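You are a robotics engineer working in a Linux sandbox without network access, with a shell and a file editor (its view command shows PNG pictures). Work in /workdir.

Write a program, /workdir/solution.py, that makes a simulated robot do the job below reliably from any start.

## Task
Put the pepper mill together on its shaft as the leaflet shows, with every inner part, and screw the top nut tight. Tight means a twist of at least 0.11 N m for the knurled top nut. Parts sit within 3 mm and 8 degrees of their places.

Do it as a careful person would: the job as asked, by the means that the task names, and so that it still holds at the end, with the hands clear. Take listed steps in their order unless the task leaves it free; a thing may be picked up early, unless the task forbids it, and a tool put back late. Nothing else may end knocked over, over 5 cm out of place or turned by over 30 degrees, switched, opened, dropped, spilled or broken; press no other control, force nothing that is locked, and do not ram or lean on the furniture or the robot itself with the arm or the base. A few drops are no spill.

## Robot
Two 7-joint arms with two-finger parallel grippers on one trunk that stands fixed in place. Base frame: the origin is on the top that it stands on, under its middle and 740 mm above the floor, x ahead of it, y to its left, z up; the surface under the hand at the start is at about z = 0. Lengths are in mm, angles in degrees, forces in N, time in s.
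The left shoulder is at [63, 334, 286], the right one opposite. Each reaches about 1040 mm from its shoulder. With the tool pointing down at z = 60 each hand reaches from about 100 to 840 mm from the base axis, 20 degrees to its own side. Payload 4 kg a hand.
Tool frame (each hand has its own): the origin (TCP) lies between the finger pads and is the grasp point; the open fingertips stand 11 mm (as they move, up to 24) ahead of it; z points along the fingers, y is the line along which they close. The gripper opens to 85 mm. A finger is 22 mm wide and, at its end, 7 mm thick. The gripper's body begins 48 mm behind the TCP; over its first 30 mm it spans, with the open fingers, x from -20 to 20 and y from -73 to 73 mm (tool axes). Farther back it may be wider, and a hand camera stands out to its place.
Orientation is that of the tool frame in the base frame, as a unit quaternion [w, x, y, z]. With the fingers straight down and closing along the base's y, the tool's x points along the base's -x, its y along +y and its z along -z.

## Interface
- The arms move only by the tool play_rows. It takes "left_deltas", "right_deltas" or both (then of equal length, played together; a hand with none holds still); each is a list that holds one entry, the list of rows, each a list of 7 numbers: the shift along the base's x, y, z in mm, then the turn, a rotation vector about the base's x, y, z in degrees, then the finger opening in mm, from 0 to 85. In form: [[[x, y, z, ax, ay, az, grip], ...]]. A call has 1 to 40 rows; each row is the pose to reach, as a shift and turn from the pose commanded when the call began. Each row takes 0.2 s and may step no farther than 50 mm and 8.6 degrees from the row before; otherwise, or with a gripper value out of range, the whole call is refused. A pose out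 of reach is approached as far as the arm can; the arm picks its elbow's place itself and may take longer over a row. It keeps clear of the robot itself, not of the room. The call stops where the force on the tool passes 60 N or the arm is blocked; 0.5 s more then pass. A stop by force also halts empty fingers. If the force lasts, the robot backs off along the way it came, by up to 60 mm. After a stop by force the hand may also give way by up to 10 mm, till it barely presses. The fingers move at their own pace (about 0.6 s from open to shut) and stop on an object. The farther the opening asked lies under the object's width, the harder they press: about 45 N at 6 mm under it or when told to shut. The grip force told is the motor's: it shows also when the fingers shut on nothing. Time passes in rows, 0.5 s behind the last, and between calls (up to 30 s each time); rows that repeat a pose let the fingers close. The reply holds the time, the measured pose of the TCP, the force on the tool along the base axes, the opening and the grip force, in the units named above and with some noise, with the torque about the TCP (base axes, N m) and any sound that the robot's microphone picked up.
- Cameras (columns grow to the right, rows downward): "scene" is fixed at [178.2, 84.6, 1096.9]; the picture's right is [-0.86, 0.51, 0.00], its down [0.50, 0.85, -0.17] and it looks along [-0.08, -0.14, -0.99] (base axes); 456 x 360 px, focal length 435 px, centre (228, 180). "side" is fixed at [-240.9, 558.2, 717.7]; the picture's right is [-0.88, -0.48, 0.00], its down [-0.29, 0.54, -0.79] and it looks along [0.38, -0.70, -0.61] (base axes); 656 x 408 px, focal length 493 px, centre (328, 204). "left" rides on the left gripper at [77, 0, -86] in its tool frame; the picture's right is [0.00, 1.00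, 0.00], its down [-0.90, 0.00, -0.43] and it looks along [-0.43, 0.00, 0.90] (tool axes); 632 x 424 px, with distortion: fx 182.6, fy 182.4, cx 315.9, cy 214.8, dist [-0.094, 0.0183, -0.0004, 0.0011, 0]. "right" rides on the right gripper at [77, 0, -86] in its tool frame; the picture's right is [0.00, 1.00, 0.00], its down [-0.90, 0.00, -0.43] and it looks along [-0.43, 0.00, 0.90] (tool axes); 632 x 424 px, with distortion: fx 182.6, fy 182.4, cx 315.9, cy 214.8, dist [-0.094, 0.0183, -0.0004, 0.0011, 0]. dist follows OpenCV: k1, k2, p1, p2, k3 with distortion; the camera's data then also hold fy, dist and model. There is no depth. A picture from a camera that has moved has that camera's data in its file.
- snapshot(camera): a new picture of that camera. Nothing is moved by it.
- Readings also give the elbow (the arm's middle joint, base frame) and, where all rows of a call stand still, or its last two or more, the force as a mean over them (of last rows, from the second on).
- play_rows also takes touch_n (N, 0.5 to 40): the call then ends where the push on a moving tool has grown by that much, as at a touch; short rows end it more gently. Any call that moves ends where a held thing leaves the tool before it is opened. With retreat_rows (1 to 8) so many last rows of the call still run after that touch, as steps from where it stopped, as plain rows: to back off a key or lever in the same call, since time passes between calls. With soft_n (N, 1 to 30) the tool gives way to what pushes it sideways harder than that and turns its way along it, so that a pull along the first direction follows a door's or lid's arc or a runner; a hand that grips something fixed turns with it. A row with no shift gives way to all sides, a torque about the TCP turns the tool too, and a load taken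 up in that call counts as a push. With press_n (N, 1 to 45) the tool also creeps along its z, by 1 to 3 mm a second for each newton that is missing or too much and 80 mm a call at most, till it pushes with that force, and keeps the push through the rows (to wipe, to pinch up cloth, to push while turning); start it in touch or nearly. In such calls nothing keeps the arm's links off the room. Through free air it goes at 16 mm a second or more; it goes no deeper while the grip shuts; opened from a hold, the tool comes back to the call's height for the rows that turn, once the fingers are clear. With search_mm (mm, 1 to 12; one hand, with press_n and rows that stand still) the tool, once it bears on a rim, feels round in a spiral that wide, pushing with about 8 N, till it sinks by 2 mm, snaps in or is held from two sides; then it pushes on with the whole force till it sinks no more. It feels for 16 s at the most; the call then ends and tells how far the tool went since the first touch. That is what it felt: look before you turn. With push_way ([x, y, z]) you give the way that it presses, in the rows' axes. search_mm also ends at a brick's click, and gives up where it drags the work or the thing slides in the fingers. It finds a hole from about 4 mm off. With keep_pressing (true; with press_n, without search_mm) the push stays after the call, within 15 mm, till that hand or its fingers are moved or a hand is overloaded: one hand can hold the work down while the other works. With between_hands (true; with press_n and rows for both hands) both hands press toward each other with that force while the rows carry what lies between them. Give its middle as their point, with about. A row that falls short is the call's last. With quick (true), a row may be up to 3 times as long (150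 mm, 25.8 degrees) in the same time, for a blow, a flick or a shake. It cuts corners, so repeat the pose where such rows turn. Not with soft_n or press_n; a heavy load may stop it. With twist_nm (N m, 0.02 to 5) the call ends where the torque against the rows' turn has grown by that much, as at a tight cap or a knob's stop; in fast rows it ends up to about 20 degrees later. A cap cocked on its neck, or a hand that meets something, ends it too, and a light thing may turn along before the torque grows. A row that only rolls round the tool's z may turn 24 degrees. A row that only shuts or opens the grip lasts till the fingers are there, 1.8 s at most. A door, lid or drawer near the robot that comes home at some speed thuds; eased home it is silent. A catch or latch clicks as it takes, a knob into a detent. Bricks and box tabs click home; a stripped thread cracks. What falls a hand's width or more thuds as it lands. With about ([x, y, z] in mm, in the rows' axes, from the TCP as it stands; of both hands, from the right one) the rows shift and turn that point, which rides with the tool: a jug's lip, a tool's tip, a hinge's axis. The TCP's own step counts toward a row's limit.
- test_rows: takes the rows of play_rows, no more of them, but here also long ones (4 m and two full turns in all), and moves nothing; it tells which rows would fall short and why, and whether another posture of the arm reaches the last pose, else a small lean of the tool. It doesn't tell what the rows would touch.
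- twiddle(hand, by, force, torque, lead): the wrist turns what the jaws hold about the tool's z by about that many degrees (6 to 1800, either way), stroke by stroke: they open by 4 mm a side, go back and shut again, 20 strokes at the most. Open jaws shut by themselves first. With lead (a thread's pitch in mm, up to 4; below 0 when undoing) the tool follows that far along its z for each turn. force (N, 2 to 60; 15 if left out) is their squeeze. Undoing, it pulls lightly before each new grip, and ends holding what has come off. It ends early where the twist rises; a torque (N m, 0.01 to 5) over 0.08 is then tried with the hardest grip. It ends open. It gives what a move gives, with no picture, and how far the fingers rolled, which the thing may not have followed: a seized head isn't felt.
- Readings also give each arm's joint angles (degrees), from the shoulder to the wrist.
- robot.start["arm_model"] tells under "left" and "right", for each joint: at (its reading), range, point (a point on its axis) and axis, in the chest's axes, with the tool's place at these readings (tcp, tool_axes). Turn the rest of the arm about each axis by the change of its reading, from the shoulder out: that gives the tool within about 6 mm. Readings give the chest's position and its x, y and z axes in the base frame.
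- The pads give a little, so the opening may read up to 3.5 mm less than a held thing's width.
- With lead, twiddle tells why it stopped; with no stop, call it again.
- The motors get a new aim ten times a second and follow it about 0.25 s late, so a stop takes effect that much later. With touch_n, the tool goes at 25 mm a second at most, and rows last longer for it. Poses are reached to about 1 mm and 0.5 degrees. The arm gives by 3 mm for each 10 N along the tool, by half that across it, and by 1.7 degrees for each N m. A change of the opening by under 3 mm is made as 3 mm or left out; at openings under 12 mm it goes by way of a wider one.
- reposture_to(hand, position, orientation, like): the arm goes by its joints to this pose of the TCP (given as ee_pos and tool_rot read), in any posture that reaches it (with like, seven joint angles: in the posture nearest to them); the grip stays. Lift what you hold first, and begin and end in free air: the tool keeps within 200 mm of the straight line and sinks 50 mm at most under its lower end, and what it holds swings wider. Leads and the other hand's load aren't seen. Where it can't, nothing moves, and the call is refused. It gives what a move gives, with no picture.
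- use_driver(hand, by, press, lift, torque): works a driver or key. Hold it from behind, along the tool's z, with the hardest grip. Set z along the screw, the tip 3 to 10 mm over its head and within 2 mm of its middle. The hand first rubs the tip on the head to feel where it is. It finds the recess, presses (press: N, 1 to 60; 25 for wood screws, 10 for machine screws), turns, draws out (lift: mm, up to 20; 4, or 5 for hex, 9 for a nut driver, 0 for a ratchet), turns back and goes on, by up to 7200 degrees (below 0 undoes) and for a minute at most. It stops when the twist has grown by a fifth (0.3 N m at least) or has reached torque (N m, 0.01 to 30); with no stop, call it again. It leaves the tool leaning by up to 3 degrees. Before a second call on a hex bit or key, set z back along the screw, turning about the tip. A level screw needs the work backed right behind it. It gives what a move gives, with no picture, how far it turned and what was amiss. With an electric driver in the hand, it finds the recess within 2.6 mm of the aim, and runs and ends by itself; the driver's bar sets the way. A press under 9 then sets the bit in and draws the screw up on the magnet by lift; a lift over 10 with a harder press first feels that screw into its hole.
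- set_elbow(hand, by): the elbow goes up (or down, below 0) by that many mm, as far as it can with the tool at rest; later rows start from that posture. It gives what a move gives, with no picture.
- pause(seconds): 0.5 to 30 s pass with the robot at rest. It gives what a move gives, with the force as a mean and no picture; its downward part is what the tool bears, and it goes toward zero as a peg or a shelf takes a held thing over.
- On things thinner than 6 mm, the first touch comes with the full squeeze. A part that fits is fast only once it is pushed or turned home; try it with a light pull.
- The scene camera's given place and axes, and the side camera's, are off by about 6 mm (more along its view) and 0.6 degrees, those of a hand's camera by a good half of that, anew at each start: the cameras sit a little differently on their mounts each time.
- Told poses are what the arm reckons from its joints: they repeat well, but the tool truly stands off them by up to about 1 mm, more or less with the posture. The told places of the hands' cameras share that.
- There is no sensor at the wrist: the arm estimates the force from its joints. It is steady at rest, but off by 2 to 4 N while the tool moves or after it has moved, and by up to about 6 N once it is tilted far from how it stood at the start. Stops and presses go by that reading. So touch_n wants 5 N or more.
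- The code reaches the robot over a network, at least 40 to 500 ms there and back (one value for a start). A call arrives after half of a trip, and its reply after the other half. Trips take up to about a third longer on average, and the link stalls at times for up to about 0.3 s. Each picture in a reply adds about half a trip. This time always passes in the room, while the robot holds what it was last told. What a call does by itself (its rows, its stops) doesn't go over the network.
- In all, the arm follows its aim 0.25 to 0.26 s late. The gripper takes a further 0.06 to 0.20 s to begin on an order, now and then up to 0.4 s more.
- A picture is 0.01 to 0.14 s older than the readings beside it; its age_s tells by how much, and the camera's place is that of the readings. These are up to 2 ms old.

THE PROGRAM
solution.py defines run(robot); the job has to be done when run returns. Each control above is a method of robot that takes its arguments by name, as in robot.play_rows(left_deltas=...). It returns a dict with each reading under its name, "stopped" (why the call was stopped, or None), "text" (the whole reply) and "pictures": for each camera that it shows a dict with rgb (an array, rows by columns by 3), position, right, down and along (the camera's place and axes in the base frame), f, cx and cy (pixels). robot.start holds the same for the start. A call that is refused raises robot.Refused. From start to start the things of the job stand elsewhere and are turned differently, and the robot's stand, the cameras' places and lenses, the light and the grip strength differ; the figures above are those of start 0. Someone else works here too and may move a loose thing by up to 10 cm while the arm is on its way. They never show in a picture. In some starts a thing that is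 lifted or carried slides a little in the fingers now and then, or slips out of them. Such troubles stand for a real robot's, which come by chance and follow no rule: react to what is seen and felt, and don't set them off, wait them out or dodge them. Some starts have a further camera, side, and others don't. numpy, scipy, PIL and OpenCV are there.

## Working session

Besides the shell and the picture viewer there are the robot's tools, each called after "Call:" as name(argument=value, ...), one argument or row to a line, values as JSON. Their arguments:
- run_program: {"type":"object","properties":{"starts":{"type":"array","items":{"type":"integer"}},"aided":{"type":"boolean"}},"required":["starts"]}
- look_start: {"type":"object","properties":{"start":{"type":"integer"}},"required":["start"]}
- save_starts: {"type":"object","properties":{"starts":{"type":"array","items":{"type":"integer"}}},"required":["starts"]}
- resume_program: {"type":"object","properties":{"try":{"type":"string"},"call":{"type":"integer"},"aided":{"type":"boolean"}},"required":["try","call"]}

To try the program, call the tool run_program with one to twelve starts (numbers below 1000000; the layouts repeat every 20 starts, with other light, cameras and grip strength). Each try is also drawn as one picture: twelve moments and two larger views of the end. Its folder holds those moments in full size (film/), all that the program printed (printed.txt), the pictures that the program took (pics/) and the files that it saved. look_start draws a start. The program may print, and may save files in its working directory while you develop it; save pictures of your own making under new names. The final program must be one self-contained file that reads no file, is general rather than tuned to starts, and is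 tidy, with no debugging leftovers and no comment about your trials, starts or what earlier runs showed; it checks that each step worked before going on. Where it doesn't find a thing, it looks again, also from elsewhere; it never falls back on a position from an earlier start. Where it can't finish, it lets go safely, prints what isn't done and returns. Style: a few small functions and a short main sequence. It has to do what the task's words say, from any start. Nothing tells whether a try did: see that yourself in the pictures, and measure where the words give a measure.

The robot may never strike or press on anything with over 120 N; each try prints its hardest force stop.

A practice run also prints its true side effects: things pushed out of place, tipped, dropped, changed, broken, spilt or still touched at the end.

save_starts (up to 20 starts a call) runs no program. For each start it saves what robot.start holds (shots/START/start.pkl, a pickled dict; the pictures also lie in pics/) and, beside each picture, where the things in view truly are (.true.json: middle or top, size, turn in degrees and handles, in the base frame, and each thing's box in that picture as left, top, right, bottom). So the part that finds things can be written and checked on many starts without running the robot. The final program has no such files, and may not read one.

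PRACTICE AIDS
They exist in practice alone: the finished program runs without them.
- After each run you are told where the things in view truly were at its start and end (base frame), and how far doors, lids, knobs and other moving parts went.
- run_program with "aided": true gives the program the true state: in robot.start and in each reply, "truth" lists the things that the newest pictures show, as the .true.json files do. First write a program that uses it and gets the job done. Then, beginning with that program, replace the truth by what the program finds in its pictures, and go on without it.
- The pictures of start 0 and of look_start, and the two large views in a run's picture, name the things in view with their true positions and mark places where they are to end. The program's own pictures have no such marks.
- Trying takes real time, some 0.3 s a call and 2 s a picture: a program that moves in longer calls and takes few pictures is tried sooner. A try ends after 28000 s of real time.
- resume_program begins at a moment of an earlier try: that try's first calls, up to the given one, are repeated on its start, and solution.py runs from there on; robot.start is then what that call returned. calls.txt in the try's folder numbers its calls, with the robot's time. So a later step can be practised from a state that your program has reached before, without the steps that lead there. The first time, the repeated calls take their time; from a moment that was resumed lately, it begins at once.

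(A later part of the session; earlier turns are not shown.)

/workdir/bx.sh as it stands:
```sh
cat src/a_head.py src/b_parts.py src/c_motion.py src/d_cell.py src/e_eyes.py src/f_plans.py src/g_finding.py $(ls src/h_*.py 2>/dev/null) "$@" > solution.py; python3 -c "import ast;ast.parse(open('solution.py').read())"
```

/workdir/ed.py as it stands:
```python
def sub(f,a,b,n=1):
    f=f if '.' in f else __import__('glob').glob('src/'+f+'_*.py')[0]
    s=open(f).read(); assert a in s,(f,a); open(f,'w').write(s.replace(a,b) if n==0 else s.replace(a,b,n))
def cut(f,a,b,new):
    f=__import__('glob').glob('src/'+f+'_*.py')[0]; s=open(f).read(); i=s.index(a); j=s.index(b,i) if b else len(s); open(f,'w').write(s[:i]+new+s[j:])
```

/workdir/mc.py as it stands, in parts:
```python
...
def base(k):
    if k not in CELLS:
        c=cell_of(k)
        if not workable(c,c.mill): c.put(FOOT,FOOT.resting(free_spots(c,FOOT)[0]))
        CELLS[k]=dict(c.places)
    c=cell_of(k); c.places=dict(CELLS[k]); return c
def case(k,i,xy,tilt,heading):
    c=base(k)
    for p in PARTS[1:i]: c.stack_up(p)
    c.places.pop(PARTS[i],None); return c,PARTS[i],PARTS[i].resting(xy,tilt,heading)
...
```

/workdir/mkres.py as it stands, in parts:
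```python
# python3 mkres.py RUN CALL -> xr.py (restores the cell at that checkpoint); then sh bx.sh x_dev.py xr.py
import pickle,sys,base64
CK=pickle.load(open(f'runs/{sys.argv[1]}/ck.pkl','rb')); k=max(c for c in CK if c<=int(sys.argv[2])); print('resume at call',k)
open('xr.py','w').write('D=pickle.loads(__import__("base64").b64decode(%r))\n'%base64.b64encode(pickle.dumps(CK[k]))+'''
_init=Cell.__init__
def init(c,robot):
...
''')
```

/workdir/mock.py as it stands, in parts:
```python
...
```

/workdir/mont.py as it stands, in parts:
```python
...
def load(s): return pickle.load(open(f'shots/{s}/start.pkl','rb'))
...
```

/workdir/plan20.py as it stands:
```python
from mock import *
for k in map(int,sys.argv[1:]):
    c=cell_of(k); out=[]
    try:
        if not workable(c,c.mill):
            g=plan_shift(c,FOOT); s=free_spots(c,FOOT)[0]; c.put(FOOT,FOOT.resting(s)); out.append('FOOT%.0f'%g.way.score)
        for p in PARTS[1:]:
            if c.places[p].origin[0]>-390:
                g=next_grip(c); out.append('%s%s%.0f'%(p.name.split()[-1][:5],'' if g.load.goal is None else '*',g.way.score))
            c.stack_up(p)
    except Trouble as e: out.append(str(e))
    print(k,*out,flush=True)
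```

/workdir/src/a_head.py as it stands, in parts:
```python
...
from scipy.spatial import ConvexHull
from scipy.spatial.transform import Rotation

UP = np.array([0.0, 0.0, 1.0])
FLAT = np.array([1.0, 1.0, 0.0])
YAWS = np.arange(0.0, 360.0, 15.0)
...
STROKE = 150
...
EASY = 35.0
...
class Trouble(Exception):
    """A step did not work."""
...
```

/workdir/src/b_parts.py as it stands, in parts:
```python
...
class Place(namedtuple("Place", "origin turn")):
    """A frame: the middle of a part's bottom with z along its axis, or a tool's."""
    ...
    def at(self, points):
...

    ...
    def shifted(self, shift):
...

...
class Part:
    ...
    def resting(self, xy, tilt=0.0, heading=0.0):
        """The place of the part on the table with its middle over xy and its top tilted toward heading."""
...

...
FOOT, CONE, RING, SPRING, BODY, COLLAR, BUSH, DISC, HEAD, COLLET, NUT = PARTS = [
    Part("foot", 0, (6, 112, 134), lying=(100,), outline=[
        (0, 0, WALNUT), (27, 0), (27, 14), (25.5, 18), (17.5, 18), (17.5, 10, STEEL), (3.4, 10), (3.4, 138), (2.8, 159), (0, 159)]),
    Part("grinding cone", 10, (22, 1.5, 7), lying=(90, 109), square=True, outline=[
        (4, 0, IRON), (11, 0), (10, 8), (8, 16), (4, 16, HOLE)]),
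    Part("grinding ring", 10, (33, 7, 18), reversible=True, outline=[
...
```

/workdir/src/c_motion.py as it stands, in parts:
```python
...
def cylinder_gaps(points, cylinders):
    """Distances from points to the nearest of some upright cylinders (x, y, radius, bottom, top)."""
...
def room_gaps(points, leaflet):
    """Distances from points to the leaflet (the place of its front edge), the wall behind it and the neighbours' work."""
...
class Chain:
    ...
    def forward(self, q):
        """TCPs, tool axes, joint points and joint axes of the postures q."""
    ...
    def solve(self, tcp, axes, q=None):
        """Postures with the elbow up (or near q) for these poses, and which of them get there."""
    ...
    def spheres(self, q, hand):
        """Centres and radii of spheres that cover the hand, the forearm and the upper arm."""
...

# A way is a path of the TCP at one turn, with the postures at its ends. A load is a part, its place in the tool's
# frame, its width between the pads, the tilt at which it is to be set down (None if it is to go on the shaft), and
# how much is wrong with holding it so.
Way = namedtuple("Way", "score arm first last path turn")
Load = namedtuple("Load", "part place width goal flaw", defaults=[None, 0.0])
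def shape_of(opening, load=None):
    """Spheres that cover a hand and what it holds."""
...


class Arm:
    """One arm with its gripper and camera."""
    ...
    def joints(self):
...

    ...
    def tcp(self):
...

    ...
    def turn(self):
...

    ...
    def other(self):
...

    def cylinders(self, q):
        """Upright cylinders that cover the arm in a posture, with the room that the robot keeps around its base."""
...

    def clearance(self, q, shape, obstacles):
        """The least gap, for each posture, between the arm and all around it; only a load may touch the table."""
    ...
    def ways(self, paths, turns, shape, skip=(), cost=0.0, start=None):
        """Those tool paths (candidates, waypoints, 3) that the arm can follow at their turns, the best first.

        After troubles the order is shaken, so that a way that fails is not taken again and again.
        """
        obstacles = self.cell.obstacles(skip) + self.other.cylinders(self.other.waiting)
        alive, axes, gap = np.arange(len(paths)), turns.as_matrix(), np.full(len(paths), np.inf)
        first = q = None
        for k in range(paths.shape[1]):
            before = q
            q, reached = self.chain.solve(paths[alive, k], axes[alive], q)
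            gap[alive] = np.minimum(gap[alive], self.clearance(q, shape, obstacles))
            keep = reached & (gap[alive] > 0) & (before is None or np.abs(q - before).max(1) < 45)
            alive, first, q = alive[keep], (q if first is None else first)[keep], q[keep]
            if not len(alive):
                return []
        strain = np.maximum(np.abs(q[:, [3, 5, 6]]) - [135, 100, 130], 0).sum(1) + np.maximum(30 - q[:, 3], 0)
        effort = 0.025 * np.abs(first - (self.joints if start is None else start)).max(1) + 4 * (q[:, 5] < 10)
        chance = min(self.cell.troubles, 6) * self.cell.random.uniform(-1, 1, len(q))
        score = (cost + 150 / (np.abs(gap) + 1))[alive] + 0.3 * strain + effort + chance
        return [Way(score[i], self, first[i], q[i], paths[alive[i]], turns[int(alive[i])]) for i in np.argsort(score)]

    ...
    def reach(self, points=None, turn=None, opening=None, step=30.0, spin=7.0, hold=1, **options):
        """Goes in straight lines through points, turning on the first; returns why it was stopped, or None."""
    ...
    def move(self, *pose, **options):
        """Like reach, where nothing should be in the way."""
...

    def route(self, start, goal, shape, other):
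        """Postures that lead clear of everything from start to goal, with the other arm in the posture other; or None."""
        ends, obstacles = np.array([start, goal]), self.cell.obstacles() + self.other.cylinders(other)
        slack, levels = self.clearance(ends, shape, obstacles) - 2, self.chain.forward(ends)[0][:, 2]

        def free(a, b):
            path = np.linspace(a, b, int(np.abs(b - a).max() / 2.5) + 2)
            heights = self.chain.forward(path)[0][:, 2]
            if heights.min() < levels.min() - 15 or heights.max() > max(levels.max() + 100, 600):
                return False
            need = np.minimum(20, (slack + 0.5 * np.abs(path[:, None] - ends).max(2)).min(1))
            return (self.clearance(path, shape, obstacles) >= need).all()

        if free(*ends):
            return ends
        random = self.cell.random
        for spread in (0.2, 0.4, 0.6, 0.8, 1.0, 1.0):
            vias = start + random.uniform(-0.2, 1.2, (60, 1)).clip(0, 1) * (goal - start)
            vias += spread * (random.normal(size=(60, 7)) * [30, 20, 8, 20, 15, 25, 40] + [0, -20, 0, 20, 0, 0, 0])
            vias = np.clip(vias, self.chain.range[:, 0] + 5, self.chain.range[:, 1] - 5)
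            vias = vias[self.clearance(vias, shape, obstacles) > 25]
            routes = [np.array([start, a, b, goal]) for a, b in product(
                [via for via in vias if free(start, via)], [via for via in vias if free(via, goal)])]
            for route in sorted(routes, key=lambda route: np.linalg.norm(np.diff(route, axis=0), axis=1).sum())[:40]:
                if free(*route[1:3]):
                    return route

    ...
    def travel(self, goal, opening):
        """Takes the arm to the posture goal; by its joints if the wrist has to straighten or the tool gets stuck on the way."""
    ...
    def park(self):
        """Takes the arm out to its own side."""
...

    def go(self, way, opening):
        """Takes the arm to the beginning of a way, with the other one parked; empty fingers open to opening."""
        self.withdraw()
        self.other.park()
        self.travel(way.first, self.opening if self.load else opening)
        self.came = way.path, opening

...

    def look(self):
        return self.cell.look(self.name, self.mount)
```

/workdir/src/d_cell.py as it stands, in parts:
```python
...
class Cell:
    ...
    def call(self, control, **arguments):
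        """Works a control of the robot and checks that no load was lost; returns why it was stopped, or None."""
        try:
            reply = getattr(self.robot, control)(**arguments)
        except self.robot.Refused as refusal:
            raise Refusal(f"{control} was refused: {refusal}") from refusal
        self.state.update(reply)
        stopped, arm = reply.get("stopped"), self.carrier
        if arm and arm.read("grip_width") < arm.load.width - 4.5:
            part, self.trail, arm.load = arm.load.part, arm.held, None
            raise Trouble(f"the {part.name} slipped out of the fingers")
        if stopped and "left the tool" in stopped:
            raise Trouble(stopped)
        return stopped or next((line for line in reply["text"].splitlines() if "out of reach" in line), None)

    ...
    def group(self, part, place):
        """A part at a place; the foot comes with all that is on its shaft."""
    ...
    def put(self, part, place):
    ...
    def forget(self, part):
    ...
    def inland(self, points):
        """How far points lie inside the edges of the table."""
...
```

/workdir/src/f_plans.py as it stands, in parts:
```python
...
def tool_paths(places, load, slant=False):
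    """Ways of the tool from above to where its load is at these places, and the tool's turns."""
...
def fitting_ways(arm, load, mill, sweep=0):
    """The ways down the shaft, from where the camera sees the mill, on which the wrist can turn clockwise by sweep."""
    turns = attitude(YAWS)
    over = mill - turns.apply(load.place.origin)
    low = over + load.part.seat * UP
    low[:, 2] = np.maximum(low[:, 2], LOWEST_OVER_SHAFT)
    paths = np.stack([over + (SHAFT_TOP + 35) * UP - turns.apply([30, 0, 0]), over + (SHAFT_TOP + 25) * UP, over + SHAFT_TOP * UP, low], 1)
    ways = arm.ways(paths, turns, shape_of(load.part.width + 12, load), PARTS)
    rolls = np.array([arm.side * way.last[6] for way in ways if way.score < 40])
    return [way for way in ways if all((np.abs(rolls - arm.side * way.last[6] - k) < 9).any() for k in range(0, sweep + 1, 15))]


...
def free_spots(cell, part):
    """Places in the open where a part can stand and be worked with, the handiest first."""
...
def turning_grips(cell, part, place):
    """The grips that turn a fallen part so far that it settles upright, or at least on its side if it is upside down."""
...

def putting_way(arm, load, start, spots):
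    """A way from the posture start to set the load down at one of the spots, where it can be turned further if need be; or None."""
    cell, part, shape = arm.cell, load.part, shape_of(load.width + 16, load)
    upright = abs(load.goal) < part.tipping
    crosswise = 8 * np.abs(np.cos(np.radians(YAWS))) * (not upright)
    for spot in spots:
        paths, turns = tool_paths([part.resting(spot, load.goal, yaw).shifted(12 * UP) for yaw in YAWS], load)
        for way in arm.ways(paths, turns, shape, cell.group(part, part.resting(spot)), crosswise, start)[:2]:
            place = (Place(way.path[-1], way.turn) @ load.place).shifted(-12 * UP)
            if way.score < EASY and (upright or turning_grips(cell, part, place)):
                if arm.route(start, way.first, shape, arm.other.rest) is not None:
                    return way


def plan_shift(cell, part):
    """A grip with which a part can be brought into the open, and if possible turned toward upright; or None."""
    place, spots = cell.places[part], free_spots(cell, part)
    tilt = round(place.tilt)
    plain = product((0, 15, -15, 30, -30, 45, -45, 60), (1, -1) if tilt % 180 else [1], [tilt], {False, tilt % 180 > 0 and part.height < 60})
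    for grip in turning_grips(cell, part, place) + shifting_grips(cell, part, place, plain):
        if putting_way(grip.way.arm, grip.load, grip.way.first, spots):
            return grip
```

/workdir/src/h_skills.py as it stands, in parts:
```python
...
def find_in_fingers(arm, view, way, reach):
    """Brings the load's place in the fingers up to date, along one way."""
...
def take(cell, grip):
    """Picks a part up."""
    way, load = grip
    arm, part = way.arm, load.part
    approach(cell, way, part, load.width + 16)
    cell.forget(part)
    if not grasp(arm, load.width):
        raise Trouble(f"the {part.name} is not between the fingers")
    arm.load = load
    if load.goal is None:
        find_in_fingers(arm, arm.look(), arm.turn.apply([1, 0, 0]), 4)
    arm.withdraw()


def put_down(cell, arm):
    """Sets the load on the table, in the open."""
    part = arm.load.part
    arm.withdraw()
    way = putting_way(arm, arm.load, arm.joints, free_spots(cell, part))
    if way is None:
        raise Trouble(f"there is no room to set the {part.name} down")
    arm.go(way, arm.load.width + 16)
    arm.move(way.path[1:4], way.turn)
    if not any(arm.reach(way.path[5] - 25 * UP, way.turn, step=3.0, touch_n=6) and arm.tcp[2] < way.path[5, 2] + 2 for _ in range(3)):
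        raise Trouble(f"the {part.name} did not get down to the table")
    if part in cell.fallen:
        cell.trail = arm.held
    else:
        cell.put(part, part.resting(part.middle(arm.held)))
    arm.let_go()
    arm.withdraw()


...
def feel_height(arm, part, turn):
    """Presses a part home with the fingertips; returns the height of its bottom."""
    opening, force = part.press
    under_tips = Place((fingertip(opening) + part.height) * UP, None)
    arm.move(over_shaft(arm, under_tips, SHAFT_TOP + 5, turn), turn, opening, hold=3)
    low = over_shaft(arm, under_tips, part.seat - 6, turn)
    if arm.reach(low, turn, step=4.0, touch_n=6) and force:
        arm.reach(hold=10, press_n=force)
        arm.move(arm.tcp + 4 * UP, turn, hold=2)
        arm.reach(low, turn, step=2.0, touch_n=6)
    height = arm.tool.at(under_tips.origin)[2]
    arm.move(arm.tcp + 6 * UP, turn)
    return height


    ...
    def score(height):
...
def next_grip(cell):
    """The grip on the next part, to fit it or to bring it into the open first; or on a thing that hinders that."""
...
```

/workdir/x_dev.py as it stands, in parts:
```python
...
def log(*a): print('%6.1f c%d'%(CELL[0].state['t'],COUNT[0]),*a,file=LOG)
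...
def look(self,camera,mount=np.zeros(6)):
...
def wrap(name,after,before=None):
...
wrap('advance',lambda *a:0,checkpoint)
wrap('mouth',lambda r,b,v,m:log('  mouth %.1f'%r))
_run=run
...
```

```bash
cd /workdir && python3 - <<'E'
from ed import *
import re
sub('a',"from scipy.spatial.transform import Rotation","from scipy.spatial.transform import Rotation, Slerp")
sub('c','''# A way is a path of the TCP at one turn, with the postures at its ends.''','''# A way is a path of the TCP at one turn, with the postures along it.''')
sub('c','''"score arm first last path turn"''','''"score arm postures path turn"''')
sub('c','''        first = q = None
        for k in range(paths.shape[1]):
            before = q
            q, reached = self.chain.solve(paths[alive, k], axes[alive], q)
            gap[alive] = np.minimum(gap[alive], self.clearance(q, shape, obstacles))
            keep = reached & (gap[alive] > 0) & (before is None or np.abs(q - before).max(1) < 45)
            alive, first, q = alive[keep], (q if first is None else first)[keep], q[keep]
            if not len(alive):
                return []
''','''        postures, q = np.zeros((*paths.shape[:2], 7)), None
        for k in range(paths.shape[1]):
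            q, reached = self.chain.solve(paths[alive, k], axes[alive], q)
            postures[alive, k], gap[alive] = q, np.minimum(gap[alive], self.clearance(q, shape, obstacles))
            keep = reached & (gap[alive] > 0) & (k == 0 or np.abs(q - postures[alive, k - 1]).max(1) < 45)
            alive, q = alive[keep], q[keep]
            if not len(alive):
                return []
''')
sub('c',"np.abs(first - (self.joints","np.abs(postures[alive, 0] - (self.joints")
sub('c',"Way(score[i], self, first[i], q[i], paths[alive[i]]","Way(score[i], self, postures[alive[i]], paths[alive[i]]")
sub('c','''    def route(self, start, goal, shape, other):''','''    def straight(self, start, goal, load):
        """Whether a load can go in a straight line from the posture start to the posture goal, with the other arm parked."""
        q = np.linspace(start, goal, 40)
        tcps, tools, _, _ = self.chain.forward(q[[0, -1]])
        axes = Slerp([0, 39], Rotation.from_matrix(tools))(np.arange(40)).as_matrix()
        for _ in range(2):
            q, reached = self.chain.solve(np.linspace(*tcps, 40), axes, q)
        obstacles = self.cell.obstacles(self.cell.group(load.part, load.place)) + self.other.cylinders(self.other.rest)
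        smooth = reached.all() and np.abs(np.diff(q, axis=0)).max() < 15 and np.abs(q[:, 5]).min() > 10
        return smooth and self.clearance(q, shape_of(load.width, load), obstacles).min() > 18

    def route(self, start, goal, shape, other):''')
cut('c','    def go(self, way, opening):','    def look(self):','''    def carry(self, way, lowest):
        """Takes the load straight to a way, as low as there is room but not below its waypoint lowest; returns whether it could."""
        for level in (3, 2, 1, 0):
            if self.straight(self.came[0].postures[level], way.postures[min(level, lowest)], self.load):
                self.withdraw(level)
                self.move(way.path[min(level, lowest)], way.turn)
                return True

    def go(self, way, opening, lowest=0):
        """Takes the arm to a way, with the other one parked; empty fingers open to opening."""
        if not (self.load and self.came and self.carry(way, lowest)):
            self.withdraw()
            self.other.park()
            self.travel(way.postures[0], self.opening if self.load else opening)
        self.came = way, opening

    def let_go(self):
        """Opens the fingers as far as there is room for on the way by which they came."""
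        self.load = None
        self.move(opening=self.came[1], hold=3)

    def withdraw(self, level=0):
        """Goes back up the way by which the hand came, as far as the waypoint level."""
        if self.came:
            path, opening = self.came[0].path, self.came[1]
            if not self.load and self.opening < opening:
                self.let_go()
            above = path[level:][path[level:, 2] > self.tcp[2] + 3][::-1]
            aside = self.tcp - [np.interp(self.tcp[2], path[::-1, 2], column[::-1]) for column in path.T]
            stopped, self.came = len(above) and self.reach(above + aside * FLAT), None
            if stopped:
                raise Trouble(stopped)

''')
cut('f','def putting_way(','def plan_shift(','''def putting_way(arm, load, start, spots):
    """A way from the posture start to set the load down at one of the spots, where it can be turned further if need be; or None."""
    cell, part, shape, ways = arm.cell, load.part, shape_of(load.width + 16, load), []
    upright = abs(load.goal) < part.tipping
    crosswise = 8 * np.abs(np.cos(np.radians(YAWS))) * (not upright)
    for spot in spots:
        paths, turns = tool_paths([part.resting(spot, load.goal, yaw).shifted(12 * UP) for yaw in YAWS], load)
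        ways += [way for way in arm.ways(paths, turns, shape, cell.group(part, load.place), crosswise, start)[:3] if way.score < EASY]
    for way in sorted(ways, key=lambda way: not arm.straight(start, way.postures[0], load)):
        if upright or turning_grips(cell, part, (Place(way.path[-1], way.turn) @ load.place).shifted(-12 * UP)):
            if arm.route(start, way.postures[0], shape, arm.other.rest) is not None:
                return way


''')
sub('f',"grip.way.first","grip.way.postures[0]")
sub('f',"way.last","way.postures[-1]",0)
sub('h','''        find_in_fingers(arm, arm.look(), arm.turn.apply([1, 0, 0]), 4)
    arm.withdraw()
''','''        find_in_fingers(arm, arm.look(), arm.turn.apply([1, 0, 0]), 4)
''')
sub('h','''    """Picks a part up."""''','''    """Takes hold of a part."""''')
sub('h','''    arm.withdraw()
    way = putting_way(arm, arm.load, arm.joints, free_spots(cell, part))''','''    way = putting_way(arm, arm.load, arm.came[0].postures[0] if arm.came else arm.joints, free_spots(cell, part))''')
sub('h','''    arm.go(way, arm.load.width + 16)
    arm.move(way.path[1:4], way.turn)''','''    arm.go(way, arm.load.width + 16, lowest=3)
    arm.move(way.path[3], way.turn)''')
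sub('d','''        if stopped and "left the tool" in stopped:''','''        if arm and stopped and "left the tool" in stopped:''')
sub('h','''        arm.move(arm.tcp + 4 * UP, turn, hold=2)
        arm.reach(low''','''        arm.reach(arm.tcp + 4 * UP, turn, hold=2)
        arm.reach(low''')
sub('h','''    arm.move(arm.tcp + 6 * UP, turn)
    return height''','''    arm.reach(arm.tcp + 6 * UP, turn)
    return height''')
E
grep -n "\.first\|\.last\b" src/* x_dev.py; grep -n "came" src/h* src/g* x_dev.py mkres.py | cut -c1-170
```

```text
src/h_skills.py:44:    way = putting_way(arm, arm.load, arm.came[0].postures[0] if arm.came else arm.joints, free_spots(cell, part))
src/g_finding.py:3:# Outlooks of the left hand over the table (x, y, the camera's height, yaw); the right hand's are their mirror images.
src/g_finding.py:8:    """The ways to where a hand's camera is at about this height and yaw, standoff short of xy."""
src/g_finding.py:158:    """How a camera sits on its mount, from where its views show the same parts."""
src/g_finding.py:182:    """Finds the leaflet and the parts, and calibrates the hands' cameras on the way."""
x_dev.py:28:def look(self,camera,mount=np.zeros(6)):
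x_dev.py:29:    v=_look(self,camera,mount); f=sys._getframe(1); names=[]
x_dev.py:33:    pickle.dump(dict(picture=pic,blockers=v.blockers,mount=mount,camera=camera,truth=self.state.get('truth'),places={p.name:P(q) for p,q in self.places.items(
x_dev.py:76:        fallen=[N(p) for p in c.fallen],trail=P(c.trail),random=c.random.bit_generator.state,arms=[(a.opening,L(a.load),a.mount,a.parked,a.came) for a in c.ar
x_dev.py:87:            c.call('snapshot',camera='scene')
mkres.py:12:    for a,(op,l,m,pk,came) in zip(c.arms,D['arms']): a.opening,a.load,a.mount,a.parked,a.came=op,l and Load(PARTS[l[0]],P(l[1]),*l[2:]),m,pk,came
```

```bash
cd /workdir && python3 - <<'E'
from ed import *
cut('c','    def carry(self, way, lowest):','    def look(self):','''    def go(self, way, opening, lowest=0):
        """Takes the arm to a way, with the other one parked; empty fingers open to opening.

        A load goes straight and no higher than it has to, and may join the way as far down as the waypoint lowest.
        """
        for level in (3, 2, 1, 0) if self.load and self.came else ():
            start = self.chain.solve(self.way_out(level)[-1:], self.turn.as_matrix()[None], self.joints[None])[0][0]
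            if self.straight(start, way.postures[min(level, lowest)], self.load):
                self.withdraw(level)
                self.came = way, opening
                return self.move(way.path[min(level, lowest)], way.turn)
        self.withdraw()
        self.other.park()
        self.travel(way.postures[0], self.opening if self.load else opening)
        self.came = way, opening

    def let_go(self):
        """Opens the fingers as far as there is room for on the way by which they came."""
        self.load = None
        self.move(opening=self.came[1], hold=3)

    def way_out(self, level):
        """The points from the TCP back up the way by which the hand came, as far as the waypoint level."""
        path = self.came[0].path[::-1]
        aside = self.tcp - [np.interp(self.tcp[2], path[:, 2], column) for column in path.T]
        above = (path[:, 2] > self.tcp[2] + 3) & (np.arange(len(path))[::-1] >= level)
        return np.vstack([self.tcp, path[above] + aside * FLAT])

    def withdraw(self, level=0):
        if self.came:
            if not self.load and self.opening < self.came[1]:
                self.let_go()
            points = self.way_out(level)[1:]
            stopped, self.came = len(points) and self.reach(points), None
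            if stopped:
                raise Trouble(stopped)

''')
sub('x_dev.py',"a.parked,a.came)","a.parked,a.came and (a.came[0].postures,a.came[0].path,a.came[0].turn.as_quat(),a.came[1]))")
sub('mkres.py',"m,pk,came\n","m,pk,came and (Way(0,a,came[0],came[1],Rotation.from_quat(came[2])),came[3])\n")
sub('x_dev.py',"wrap('mouth'","_wd=Arm.withdraw\ndef wd(a,level=0):\n    if a.load and a.came: log('  carry from level',level)\n    _wd(a,level)\nArm.withdraw=wd\n_tv=Arm.travel\ndef tv(a,*k):\n    if a.load: log('  carry by route')\n    _tv(a,*k)\nArm.travel=tv\nwrap('mouth'")
E
cat > mc3.py <<'E'
# how low can shifts be carried
from mc import *
def level_of(c,g):
    arm,load=g.way.arm,g.load; c.forget(load.part)
    if load.goal is None: way,lowest=fitting_ways(arm,load,c.mill,STROKE if load.part.square else 0)[0],0
    else: way,lowest=putting_way(arm,load,g.way.postures[0],free_spots(c,load.part)),3
    if way is None: return 'NONE'
    lv=next((l for l in (3,2,1,0) if arm.straight(g.way.postures[l],way.postures[min(l,lowest)],load)),None)
    return lv,round(np.linalg.norm((way.path[0]-g.way.path[0])[:2])),round(np.degrees((way.turn*g.way.turn.inv()).magnitude()))
seed,n=int(sys.argv[1]),int(sys.argv[2]); R=np.random.default_rng(seed)
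for _ in range(n):
    k=int(R.integers(20)); i=int(R.integers(1,11)); c=base(k); p=PARTS[i]
    if c.places[p].origin[0]<-390: continue
    src=c.places[p].origin; u=R.choice([0,R.random(),1]); src=src+u*(c.mill-src)
    tilt=R.choice([0,*p.lying[-1:],*([] if p.reversible or p is BODY else [180])]) if p is not COLLAR else 0
    for _ in range(50):
        xy=src+R.normal(size=3)*FLAT*(80 if tilt%180 else 45); heading=R.uniform(0,360)
        c,p,pl=case(k,i,xy,tilt,heading); S=pl.at(p.spheres[:,:3])
        if cylinder_gaps(S,c.obstacles()+[a.chain.base for a in c.arms]).min()>3 and room_gaps(S,c.leaflet).min()>3 and c.inland(xy)>p.radius: break
    else: continue
    c.put(p,pl); t=time.time()
    try: g=next_grip(c); print(k,p.name.split()[-1],tilt,'goal',g.load.goal,'level',level_of(c,g),'%.0fs'%(time.time()-t),flush=True)
    except Trouble as e: print('FAIL')
E
export OMP_NUM_THREADS=1 OPENBLAS_NUM_THREADS=1; (timeout 280 python3 mc3.py 1 300 > mc1.txt &  timeout 280 python3 mc3.py 2 300 > mc2.txt; wait); cat mc1.txt mc2.txt | awk '{g=($5=="None")?"fit":(($5==$3||$5==-$3)?"plain":"turn"); n[g" "$7]++} END{for(k in n)print k,n[k]}' | sort; grep -h "(None" mc1.txt mc2.txt | head -30
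```

```text
fit (0, 11
fit (1, 14
fit (2, 4
fit (3, 8
fit (None, 7
plain  2
plain (0, 13
plain (1, 3
plain (2, 7
plain (3, 15
plain (None, 6
turn (0, 8
turn (1, 11
turn (2, 6
turn (3, 20
turn (None, 27
5 collar 0 goal None level (None, 110, 75) 0s
0 ring 90 goal -30 level (None, 226, 67) 5s
19 head 130 goal -70 level (None, 316, 74) 6s
3 collet 90 goal 90 level (None, 404, 124) 7s
3 disc 180 goal -90 level (None, 91, 95) 4s
7 body 0 goal None level (None, 116, 45) 0s
6 ring 90 goal -30 level (None, 63, 66) 5s
18 bush 180 goal -90 level (None, 171, 100) 4s
0 head 180 goal -90 level (None, 411, 132) 4s
2 nut 180 goal -90 level (None, 164, 113) 4s
12 collar 0 goal 0 level (None, 295, 135) 3s
16 ring 0 goal None level (None, 296, 60) 0s
15 bush 180 goal -90 level (None, 64, 92) 4s
0 disc 180 goal -90 level (None, 68, 93) 3s
7 cone 180 goal -90 level (None, 189, 95) 4s
1 disc 180 goal 180 level (None, 216, 91) 3s
18 head 180 goal -90 level (None, 217, 135) 4s
19 collet 180 goal -90 level (None, 74, 94) 4s
16 collet 180 goal 180 level (None, 200, 178) 4s
13 nut 0 goal None level (None, 225, 30) 0s
16 ring 90 goal 90 level (None, 570, 170) 8s
14 bush 180 goal -90 level (None, 150, 93) 3s
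14 collet 180 goal -90 level (None, 272, 144) 4s
14 ring 90 goal -30 level (None, 88, 79) 5s
17 spring 90 goal 0 level (None, 104, 115) 5s
0 body 0 goal None level (None, 53, 0) 0s
6 disc 180 goal -90 level (None, 127, 92) 4s
15 bush 180 goal -80 level (None, 56, 162) 4s
15 collet 180 goal -90 level (None, 172, 98) 4s
11 body 0 goal None level (None, 86, 75) 0s
```

```bash
cd /workdir && python3 plan20.py 8 16 19 0; sh bx.sh x_dev.py
```

```text
8 cone*73 ring16 sprin16 body16 colla16 bush24 disc*17 head*16 colle20 nut*124
16 cone*81 ring*26 body16 colla17 bush18 disc33 head18 colle*21 nut*26
19 cone*32 ring17 sprin16 body*40 colla17 bush*23 disc17 head16 colle25 nut26
0 cone*24 ring16 body*19 colla*27 bush18 disc17 head*16 colle18 nut17
```

Call:
run_program(
  starts=[52,55,41,42,47,64,56,48],
  aided=true,
)

```text
start 52: the program ran to its end; ended at 1059 s after 457 calls; force stops 0; side effects: none; picture: runs/035_start52/film.png
truly, at the start (base frame, mm): pepper mill foot middle [132.0, 139.0, 80.0], turned -31.0 degrees; grinding cone middle [124.0, 215.0, 8.0], turned -98.0 degrees; grinding ring middle [229.0, 150.0, 9.0], turned 170.0 degrees; mill spring middle [324.0, 33.0, 9.0], turned 138.0 degrees; mill body middle [185.0, -278.0, 46.0], turned -82.0 degrees; maple collar middle [274.0, 258.0, 5.0], turned -88.0 degrees; guide bush middle [157.0, -190.0, 9.0], turned 175.0 degrees; drive disc middle [218.0, 47.0, 5.0], turned 17.0 degrees; mill head middle [220.0, -87.0, 20.0], turned 178.0 degrees; brass collet middle [210.0, -8.0, 4.0], turned 39.0 degrees; knurled top nut middle [119.0, 46.0, 9.0], turned 58.0 degrees; leaflet middle [484.0, -28.0, 133.0], turned -93.0 degrees
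truly, at the end (base frame, mm): pepper mill foot middle [134.0, 147.0, 80.0], turned -40.0 degrees; grinding cone middle [134.0, 147.0, 18.0], turned -40.0 degrees; grinding ring middle [134.0, 147.0, 19.0], turned 159.0 degrees; mill spring middle [134.0, 146.0, 35.0], turned 165.0 degrees; mill body middle [134.0, 147.0, 64.0], turned 162.0 degrees; maple collar middle [134.0, 148.0, 99.0], turned -52.0 degrees; guide bush middle [134.0, 148.0, 109.0], turned -180.0 degrees; drive disc middle [135.0, 147.0, 122.0], turned -41.0 degrees; mill head middle [134.0, 148.0, 124.0], turned -82.0 degrees; brass collet middle [135.0, 148.0, 148.0], turned 109.0 degrees; knurled top nut middle [134.0, 147.0, 161.0], turned 29.0 degrees; walnut spindle middle [260.0, 605.0, 57.0], turned 90.0 degrees; walnut spindle middle [260.0, 655.0, 57.0], turned 90.0 degrees; walnut spindle middle [260.0, 555.0, 57.0], turned 90.0 degrees; walnut spindle middle [260.0, 705.0, 57.0], turned 90.0 degrees; padauk handle middle [210.0, -690.0, 40.0], turned 90.0 degrees
The mill is together and its top nut is tight.

start 55: the program ran to its end; ended at 849 s after 410 calls; force stops 0; side effects: none; picture: runs/035_start55/film.png
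truly, at the start (base frame, mm): pepper mill foot middle [211.0, 62.0, 80.0], turned -105.0 degrees; grinding cone middle [272.0, -1.0, 8.0], turned 10.0 degrees; grinding ring middle [310.0, -244.0, 9.0], turned -118.0 degrees; mill spring middle [292.0, -36.0, 9.0], turned -7.0 degrees; mill body middle [140.0, -93.0, 46.0], turned -92.0 degrees; maple collar middle [29.0, 101.0, 5.0], turned -178.0 degrees; guide bush middle [204.0, -118.0, 9.0], turned 81.0 degrees; drive disc middle [75.0, 42.0, 5.0], turned 12.0 degrees; mill head middle [175.0, 302.0, 20.0], turned -44.0 degrees; brass collet middle [-14.0, -161.0, 4.0], turned 65.0 degrees; knurled top nut middle [162.0, -224.0, 9.0], turned 23.0 degrees; leaflet middle [480.0, 141.0, 133.0], turned -84.0 degrees
truly, at the end (base frame, mm): pepper mill foot middle [216.0, 62.0, 80.0], turned 30.0 degrees; grinding cone middle [216.0, 62.0, 18.0], turned -62.0 degrees; grinding ring middle [217.0, 62.0, 19.0], turned -114.0 degrees; mill spring middle [217.0, 62.0, 35.0], turned -46.0 degrees; mill body middle [217.0, 61.0, 64.0], turned -101.0 degrees; maple collar middle [217.0, 61.0, 99.0], turned 83.0 degrees; guide bush middle [217.0, 61.0, 110.0], turned 56.0 degrees; drive disc middle [216.0, 61.0, 123.0], turned -149.0 degrees; mill head middle [217.0, 61.0, 124.0], turned 28.0 degrees; brass collet middle [216.0, 62.0, 148.0], turned 154.0 degrees; knurled top nut middle [216.0, 62.0, 166.0], turned -23.0 degrees; walnut spindle middle [260.0, 555.0, 57.0], turned 90.0 degrees; padauk handle middle [210.0, -690.0, 40.0], turned 90.0 degrees; acorn finial middle [140.0, 535.0, 12.0], turned 90.0 degrees; acorn finial middle [70.0, 535.0, 12.0], turned 90.0 degrees; boxwood handle middle [210.0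, -780.0, 40.0], turned 90.0 degrees
Trouble: there is no room to hold the foot
Trouble: there is no room to hold the foot
Trouble: there is no room to hold the foot
Trouble: there is no room to hold the foot
Trouble: there is no room to hold the foot
Trouble: there is no room to hold the foot
Trouble: there is no room to hold the foot
Trouble: there is no room to hold the foot
Trouble: there is no room to hold the foot
Trouble: there is no room to hold the foot
Trouble: there is no room to hold the foot
Trouble: there is no room to hold the foot
Trouble: there is no room to hold the foot
Trouble: there is no room to hold the foot
Trouble: there is no room to hold the foot
Trouble: there is no room to hold the foot
Trouble: there is no room to hold the foot
Trouble: there is no room to hold the foot
Trouble: there is no room to hold the foot
Trouble: there is no room to hold the foot
Trouble: there is no room to hold the foot
Trouble: there is no room to hold the foot
Trouble: there is no room to hold the foot
Trouble: there is no room to hold the foot
Trouble: there is no room to hold the foot
Trouble: there is no room to hold the foot
Trouble: there is no room to hold the foot
Trouble: there is no room to hold the foot
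Not done: screwing the top nut tight

start 41: the program ran to its end; ended at 1374 s after 523 calls; force stops 0; side effects: none; picture: runs/035_start41/film.png
truly, at the start (base frame, mm): pepper mill foot middle [136.0, -156.0, 80.0], turned -70.0 degrees; grinding cone middle [40.0, 152.0, 8.0], turned -141.0 degrees; grinding ring middle [155.0, 21.0, 9.0], turned 18.0 degrees; mill spring middle [238.0, 249.0, 9.0], turned 76.0 degrees; mill body middle [118.0, -48.0, 46.0], turned -168.0 degrees; maple collar middle [241.0, -102.0, 5.0], turned -126.0 degrees; guide bush middle [136.0, -253.0, 9.0], turned 28.0 degrees; drive disc middle [317.0, 220.0, 5.0], turned 111.0 degrees; mill head middle [225.0, 60.0, 20.0], turned -101.0 degrees; brass collet middle [126.0, 102.0, 4.0], turned 82.0 degrees; knurled top nut middle [254.0, -229.0, 9.0], turned 105.0 degrees; leaflet middle [485.0, 58.0, 133.0], turned -88.0 degrees; blackwood handle middle [300.0, -690.0, 40.0], turned 90.0 degrees; purpleheart handle middle [300.0, -780.0, 40.0], turned 90.0 degrees; padauk handle middle [210.0, -690.0, 40.0], turned 90.0 degrees; boxwood handle middle [210.0, -780.0, 40.0], turned 90.0 degrees
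truly, at the end (base frame, mm): pepper mill foot middle [135.0, -165.0, 80.0], turned -79.0 degrees; grinding cone middle [135.0, -166.0, 18.0], turned -170.0 degrees; grinding ring middle [134.0, -166.0, 19.0], turned -57.0 degrees; mill spring middle [134.0, -166.0, 35.0], turned -54.0 degrees; mill body middle [134.0, -166.0, 64.0], turned -133.0 degrees; maple collar middle [134.0, -166.0, 99.0], turned -131.0 degrees; guide bush middle [134.0, -166.0, 110.0], turned 5.0 degrees; drive disc middle [134.0, -166.0, 123.0], turned -79.0 degrees; mill head middle [134.0, -165.0, 124.0], turned -179.0 degrees; brass collet middle [135.0, -165.0, 148.0], turned 40.0 degrees; knurled top nut middle [135.0, -165.0, 161.0], turned -145.0 degrees; padauk handle middle [210.0, -690.0, 40.0], turned 90.0 degrees; boxwood handle middle [210.0, -780.0, 40.0], turned 90.0 degrees; blackwood handle middle [300.0, -690.0, 40.0], turned 90.0 degrees
Trouble: the top nut is gone from its place
The mill is together and its top nut is tight.

start 42: the program ran to its end; ended at 1102 s after 477 calls; force stops 0; side effects: none; picture: runs/035_start42/film.png
truly, at the start (base frame, mm): pepper mill foot middle [104.0, 219.0, 80.0], turned 80.0 degrees; grinding cone middle [197.0, -30.0, 8.0], turned -94.0 degrees; grinding ring middle [169.0, -221.0, 9.0], turned 15.0 degrees; mill spring middle [251.0, 210.0, 9.0], turned 133.0 degrees; mill body middle [271.0, -93.0, 46.0], turned 87.0 degrees; maple collar middle [206.0, 107.0, 5.0], turned 121.0 degrees; guide bush middle [208.0, -85.0, 9.0], turned 72.0 degrees; drive disc middle [84.0, 131.0, 5.0], turned -30.0 degrees; mill head middle [269.0, 377.0, 20.0], turned -148.0 degrees; brass collet middle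 [116.0, -263.0, 4.0], turned -61.0 degrees; knurled top nut middle [212.0, -305.0, 9.0], turned -2.0 degrees; leaflet middle [451.0, 15.0, 133.0], turned -79.0 degrees
truly, at the end (base frame, mm): pepper mill foot middle [219.0, 32.0, 80.0], turned 34.0 degrees; grinding cone middle [218.0, 32.0, 18.0], turned -146.0 degrees; grinding ring middle [218.0, 32.0, 19.0], turned 32.0 degrees; mill spring middle [219.0, 32.0, 35.0], turned 77.0 degrees; mill body middle [218.0, 32.0, 64.0], turned 60.0 degrees; maple collar middle [219.0, 32.0, 99.0], turned 129.0 degrees; guide bush middle [219.0, 32.0, 109.0], turned 60.0 degrees; drive disc middle [218.0, 32.0, 122.0], turned -56.0 degrees; mill head middle [219.0, 32.0, 124.0], turned -68.0 degrees; brass collet middle [219.0, 32.0, 148.0], turned -145.0 degrees; knurled top nut middle [219.0, 32.0, 161.0], turned 32.0 degrees; padauk handle middle [210.0, -690.0, 40.0], turned 90.0 degrees; acorn finial middle [140.0, 645.0, 12.0], turned 90.0 degrees; acorn finial middle [70.0, 645.0, 12.0], turned 90.0 degrees; acorn finial middle [140.0, 590.0, 12.0], turned 90.0 degrees; acorn finial middle [70.0, 590.0, 12.0], turned 90.0 degrees
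Trouble: the spring is gone from its place
The mill is together and its top nut is tight.

start 47: the program ran to its end; ended at 1160 s after 446 calls; force stops 0; side effects: none; picture: runs/035_start47/film.png
truly, at the start (base frame, mm): pepper mill foot middle [206.0, 136.0, 80.0], turned 86.0 degrees; grinding cone middle [274.0, -219.0, 8.0], turned -146.0 degrees; grinding ring middle [290.0, -362.0, 9.0], turned -167.0 degrees; mill spring middle [313.0, 156.0, 9.0], turned 141.0 degrees; mill body middle [238.0, -155.0, 46.0], turned 20.0 degrees; maple collar middle [330.0, -133.0, 5.0], turned -84.0 degrees; guide bush middle [70.0, -175.0, 9.0], turned 154.0 degrees; drive disc middle [128.0, 199.0, 5.0], turned -31.0 degrees; mill head middle [196.0, 250.0, 20.0], turned 93.0 degrees; brass collet middle [281.0, -432.0, 4.0], turned -12.0 degrees; knurled top nut middle [148.0, -22.0, 9.0], turned 57.0 degrees; leaflet middle [488.0, -80.0, 133.0], turned -86.0 degrees
truly, at the end (base frame, mm): pepper mill foot middle [208.0, 137.0, 80.0], turned 63.0 degrees; grinding cone middle [208.0, 137.0, 18.0], turned -117.0 degrees; grinding ring middle [208.0, 137.0, 19.0], turned 136.0 degrees; mill spring middle [208.0, 137.0, 35.0], turned 114.0 degrees; mill body middle [208.0, 136.0, 64.0], turned -6.0 degrees; maple collar middle [208.0, 136.0, 99.0], turned -96.0 degrees; guide bush middle [208.0, 136.0, 110.0], turned -173.0 degrees; drive disc middle [208.0, 137.0, 123.0], turned -117.0 degrees; mill head middle [208.0, 137.0, 124.0], turned 56.0 degrees; brass collet middle [208.0, 137.0, 148.0], turned -33.0 degrees; knurled top nut middle [208.0, 137.0, 161.0], turned 119.0 degrees; walnut spindle middle [260.0, 505.0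, 57.0], turned 90.0 degrees; padauk handle middle [210.0, -790.0, 40.0], turned 90.0 degrees; walnut spindle middle [260.0, 455.0, 57.0], turned 90.0 degrees; drilled spindle block middle [260.0, 530.0, 10.0], turned -90.0 degrees
The mill is together and its top nut is tight.

start 64: the program ran to its end; ended at 1115 s after 487 calls; force stops 0; side effects: none; picture: runs/035_start64/film.png
truly, at the start (base frame, mm): pepper mill foot middle [254.0, -192.0, 80.0], turned 162.0 degrees; grinding cone middle [113.0, 49.0, 8.0], turned -36.0 degrees; grinding ring middle [333.0, -320.0, 9.0], turned 136.0 degrees; mill spring middle [274.0, 369.0, 9.0], turned -81.0 degrees; mill body middle [236.0, -86.0, 46.0], turned -117.0 degrees; maple collar middle [293.0, 38.0, 5.0], turned -116.0 degrees; guide bush middle [131.0, -129.0, 9.0], turned 47.0 degrees; drive disc middle [141.0, 306.0, 5.0], turned 44.0 degrees; mill head middle [94.0, 175.0, 20.0], turned -92.0 degrees; brass collet middle [181.0, -14.0, 4.0], turned 110.0 degrees; knurled top nut middle [320.0, -172.0, 9.0], turned 19.0 degrees; leaflet middle [467.0, -61.0, 133.0], turned -90.0 degrees; blackwood handle middle [300.0, -690.0, 40.0], turned 90.0 degrees; padauk handle middle [210.0, -690.0, 40.0], turned 90.0 degrees; purpleheart handle middle [300.0, -780.0, 40.0], turned 90.0 degrees
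truly, at the end (base frame, mm): pepper mill foot middle [258.0, -195.0, 80.0], turned 2.0 degrees; grinding cone middle [257.0, -195.0, 18.0], turned -88.0 degrees; grinding ring middle [257.0, -195.0, 19.0], turned -166.0 degrees; mill spring middle [257.0, -195.0, 35.0], turned 154.0 degrees; mill body middle [258.0, -195.0, 64.0], turned -117.0 degrees; maple collar middle [258.0, -195.0, 99.0], turned -139.0 degrees; guide bush middle [258.0, -195.0, 109.0], turned 48.0 degrees; drive disc middle [258.0, -195.0, 122.0], turned -87.0 degrees; mill head middle [258.0, -195.0, 124.0], turned -156.0 degrees; brass collet middle [258.0, -195.0, 148.0], turned 91.0 degrees; knurled top nut middle [258.0, -195.0, 161.0], turned -32.0 degrees; walnut spindle middle [260.0, 655.0, 57.0], turned 90.0 degrees; walnut spindle middle [260.0, 605.0, 57.0], turned 90.0 degrees; walnut spindle middle [260.0, 555.0, 57.0], turned 90.0 degrees; padauk handle middle [210.0, -690.0, 40.0], turned 90.0 degrees; acorn finial middle [140.0, 645.0, 12.0], turned 90.0 degrees
The mill is together and its top nut is tight.

start 56: the program ran to its end; ended at 1349 s after 620 calls; force stops 0; side effects: none; picture: runs/035_start56/film.png
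truly, at the start (base frame, mm): pepper mill foot middle [163.0, 3.0, 80.0], turned -48.0 degrees; grinding cone middle [-76.0, 37.0, 8.0], turned -169.0 degrees; grinding ring middle [-6.0, 247.0, 9.0], turned 30.0 degrees; mill spring middle [20.0, 158.0, 9.0], turned 150.0 degrees; mill body middle [236.0, 259.0, 46.0], turned 34.0 degrees; maple collar middle [109.0, -166.0, 5.0], turned -134.0 degrees; guide bush middle [172.0, 158.0, 9.0], turned -108.0 degrees; drive disc middle [-58.0, 97.0, 5.0], turned -92.0 degrees; mill head middle [24.0, 90.0, 20.0], turned -171.0 degrees; brass collet middle [214.0, 352.0, 4.0], turned -155.0 degrees; knurled top nut middle [163.0, 328.0, 9.0], turned 13.0 degrees
truly, at the end (base frame, mm): pepper mill foot middle [159.0, 0.0, 80.0], turned -59.0 degrees; grinding cone middle [159.0, 0.0, 18.0], turned -59.0 degrees; grinding ring middle [159.0, 0.0, 19.0], turned -43.0 degrees; mill spring middle [159.0, 0.0, 35.0], turned 138.0 degrees; mill body middle [160.0, 0.0, 64.0], turned 69.0 degrees; maple collar middle [160.0, 0.0, 99.0], turned -145.0 degrees; guide bush middle [159.0, 0.0, 110.0], turned -117.0 degrees; mill head middle [159.0, 0.0, 124.0], turned 118.0 degrees; brass collet middle [159.0, 0.0, 148.0], turned -76.0 degrees; knurled top nut middle [159.0, 0.0, 161.0], turned -147.0 degrees; walnut spindle middle [-10.0, -555.0, 57.0], turned -90.0 degrees; walnut spindle middle [-10.0, -505.0, 57.0], turned -90.0 degrees; basket dish middle [60.0, -715.0, 9.0], turned 90.0 degrees; walnut spindle middle [-10.0, -455.0, 57.0], turned -90.0 degrees; acorn finial middle [110.0, -495.0, 12.0], turned -90.0 degrees; acorn finial middle [180.0, -495.0, 12.0], turned -90.0 degrees
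The mill is together and its top nut is tight.

start 48: the program ran to its end; ended at 1296 s after 498 calls; force stops 0; side effects: none; picture: runs/035_start48/film.png
truly, at the start (base frame, mm): pepper mill foot middle [192.0, -182.0, 80.0], turned 111.0 degrees; grinding cone middle [98.0, 409.0, 8.0], turned 141.0 degrees; grinding ring middle [203.0, -51.0, 9.0], turned 84.0 degrees; mill spring middle [154.0, 53.0, 9.0], turned 92.0 degrees; mill body middle [307.0, -48.0, 46.0], turned -162.0 degrees; maple collar middle [264.0, 71.0, 5.0], turned 10.0 degrees; guide bush middle [222.0, -253.0, 9.0], turned 153.0 degrees; drive disc middle [233.0, 153.0, 5.0], turned -131.0 degrees; mill head middle [104.0, 115.0, 20.0], turned 82.0 degrees; brass collet middle [100.0, -186.0, 4.0], turned 95.0 degrees; knurled top nut middle [100.0, -254.0, 9.0], turned 49.0 degrees; leaflet middle [500.0, -37.0, 133.0], turned -91.0 degrees; blackwood handle middle [300.0, -690.0, 40.0], turned 90.0 degrees; padauk handle middle [210.0, -690.0, 40.0], turned 90.0 degrees; purpleheart handle middle [300.0, -780.0, 40.0], turned 90.0 degrees
truly, at the end (base frame, mm): pepper mill foot middle [189.0, -191.0, 80.0], turned 98.0 degrees; grinding cone middle [189.0, -191.0, 18.0], turned 98.0 degrees; grinding ring middle [189.0, -191.0, 19.0], turned 63.0 degrees; mill spring middle [188.0, -191.0, 35.0], turned 124.0 degrees; mill body middle [189.0, -191.0, 64.0], turned 142.0 degrees; maple collar middle [189.0, -191.0, 99.0], turned -72.0 degrees; guide bush middle [189.0, -191.0, 109.0], turned 112.0 degrees; drive disc middle [189.0, -191.0, 123.0], turned -81.0 degrees; mill head middle [189.0, -190.0, 124.0], turned 30.0 degrees; brass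 collet middle [189.0, -191.0, 148.0], turned 60.0 degrees; knurled top nut middle [189.0, -191.0, 161.0], turned 93.0 degrees; walnut spindle middle [260.0, 655.0, 57.0], turned 90.0 degrees; walnut spindle middle [260.0, 605.0, 57.0], turned 90.0 degrees; walnut spindle middle [260.0, 705.0, 57.0], turned 90.0 degrees; walnut spindle middle [260.0, 555.0, 57.0], turned 90.0 degrees; padauk handle middle [210.0, -690.0, 40.0], turned 90.0 degrees
Trouble: the top nut lies where no hand can take it
The mill is together and its top nut is tight.
```

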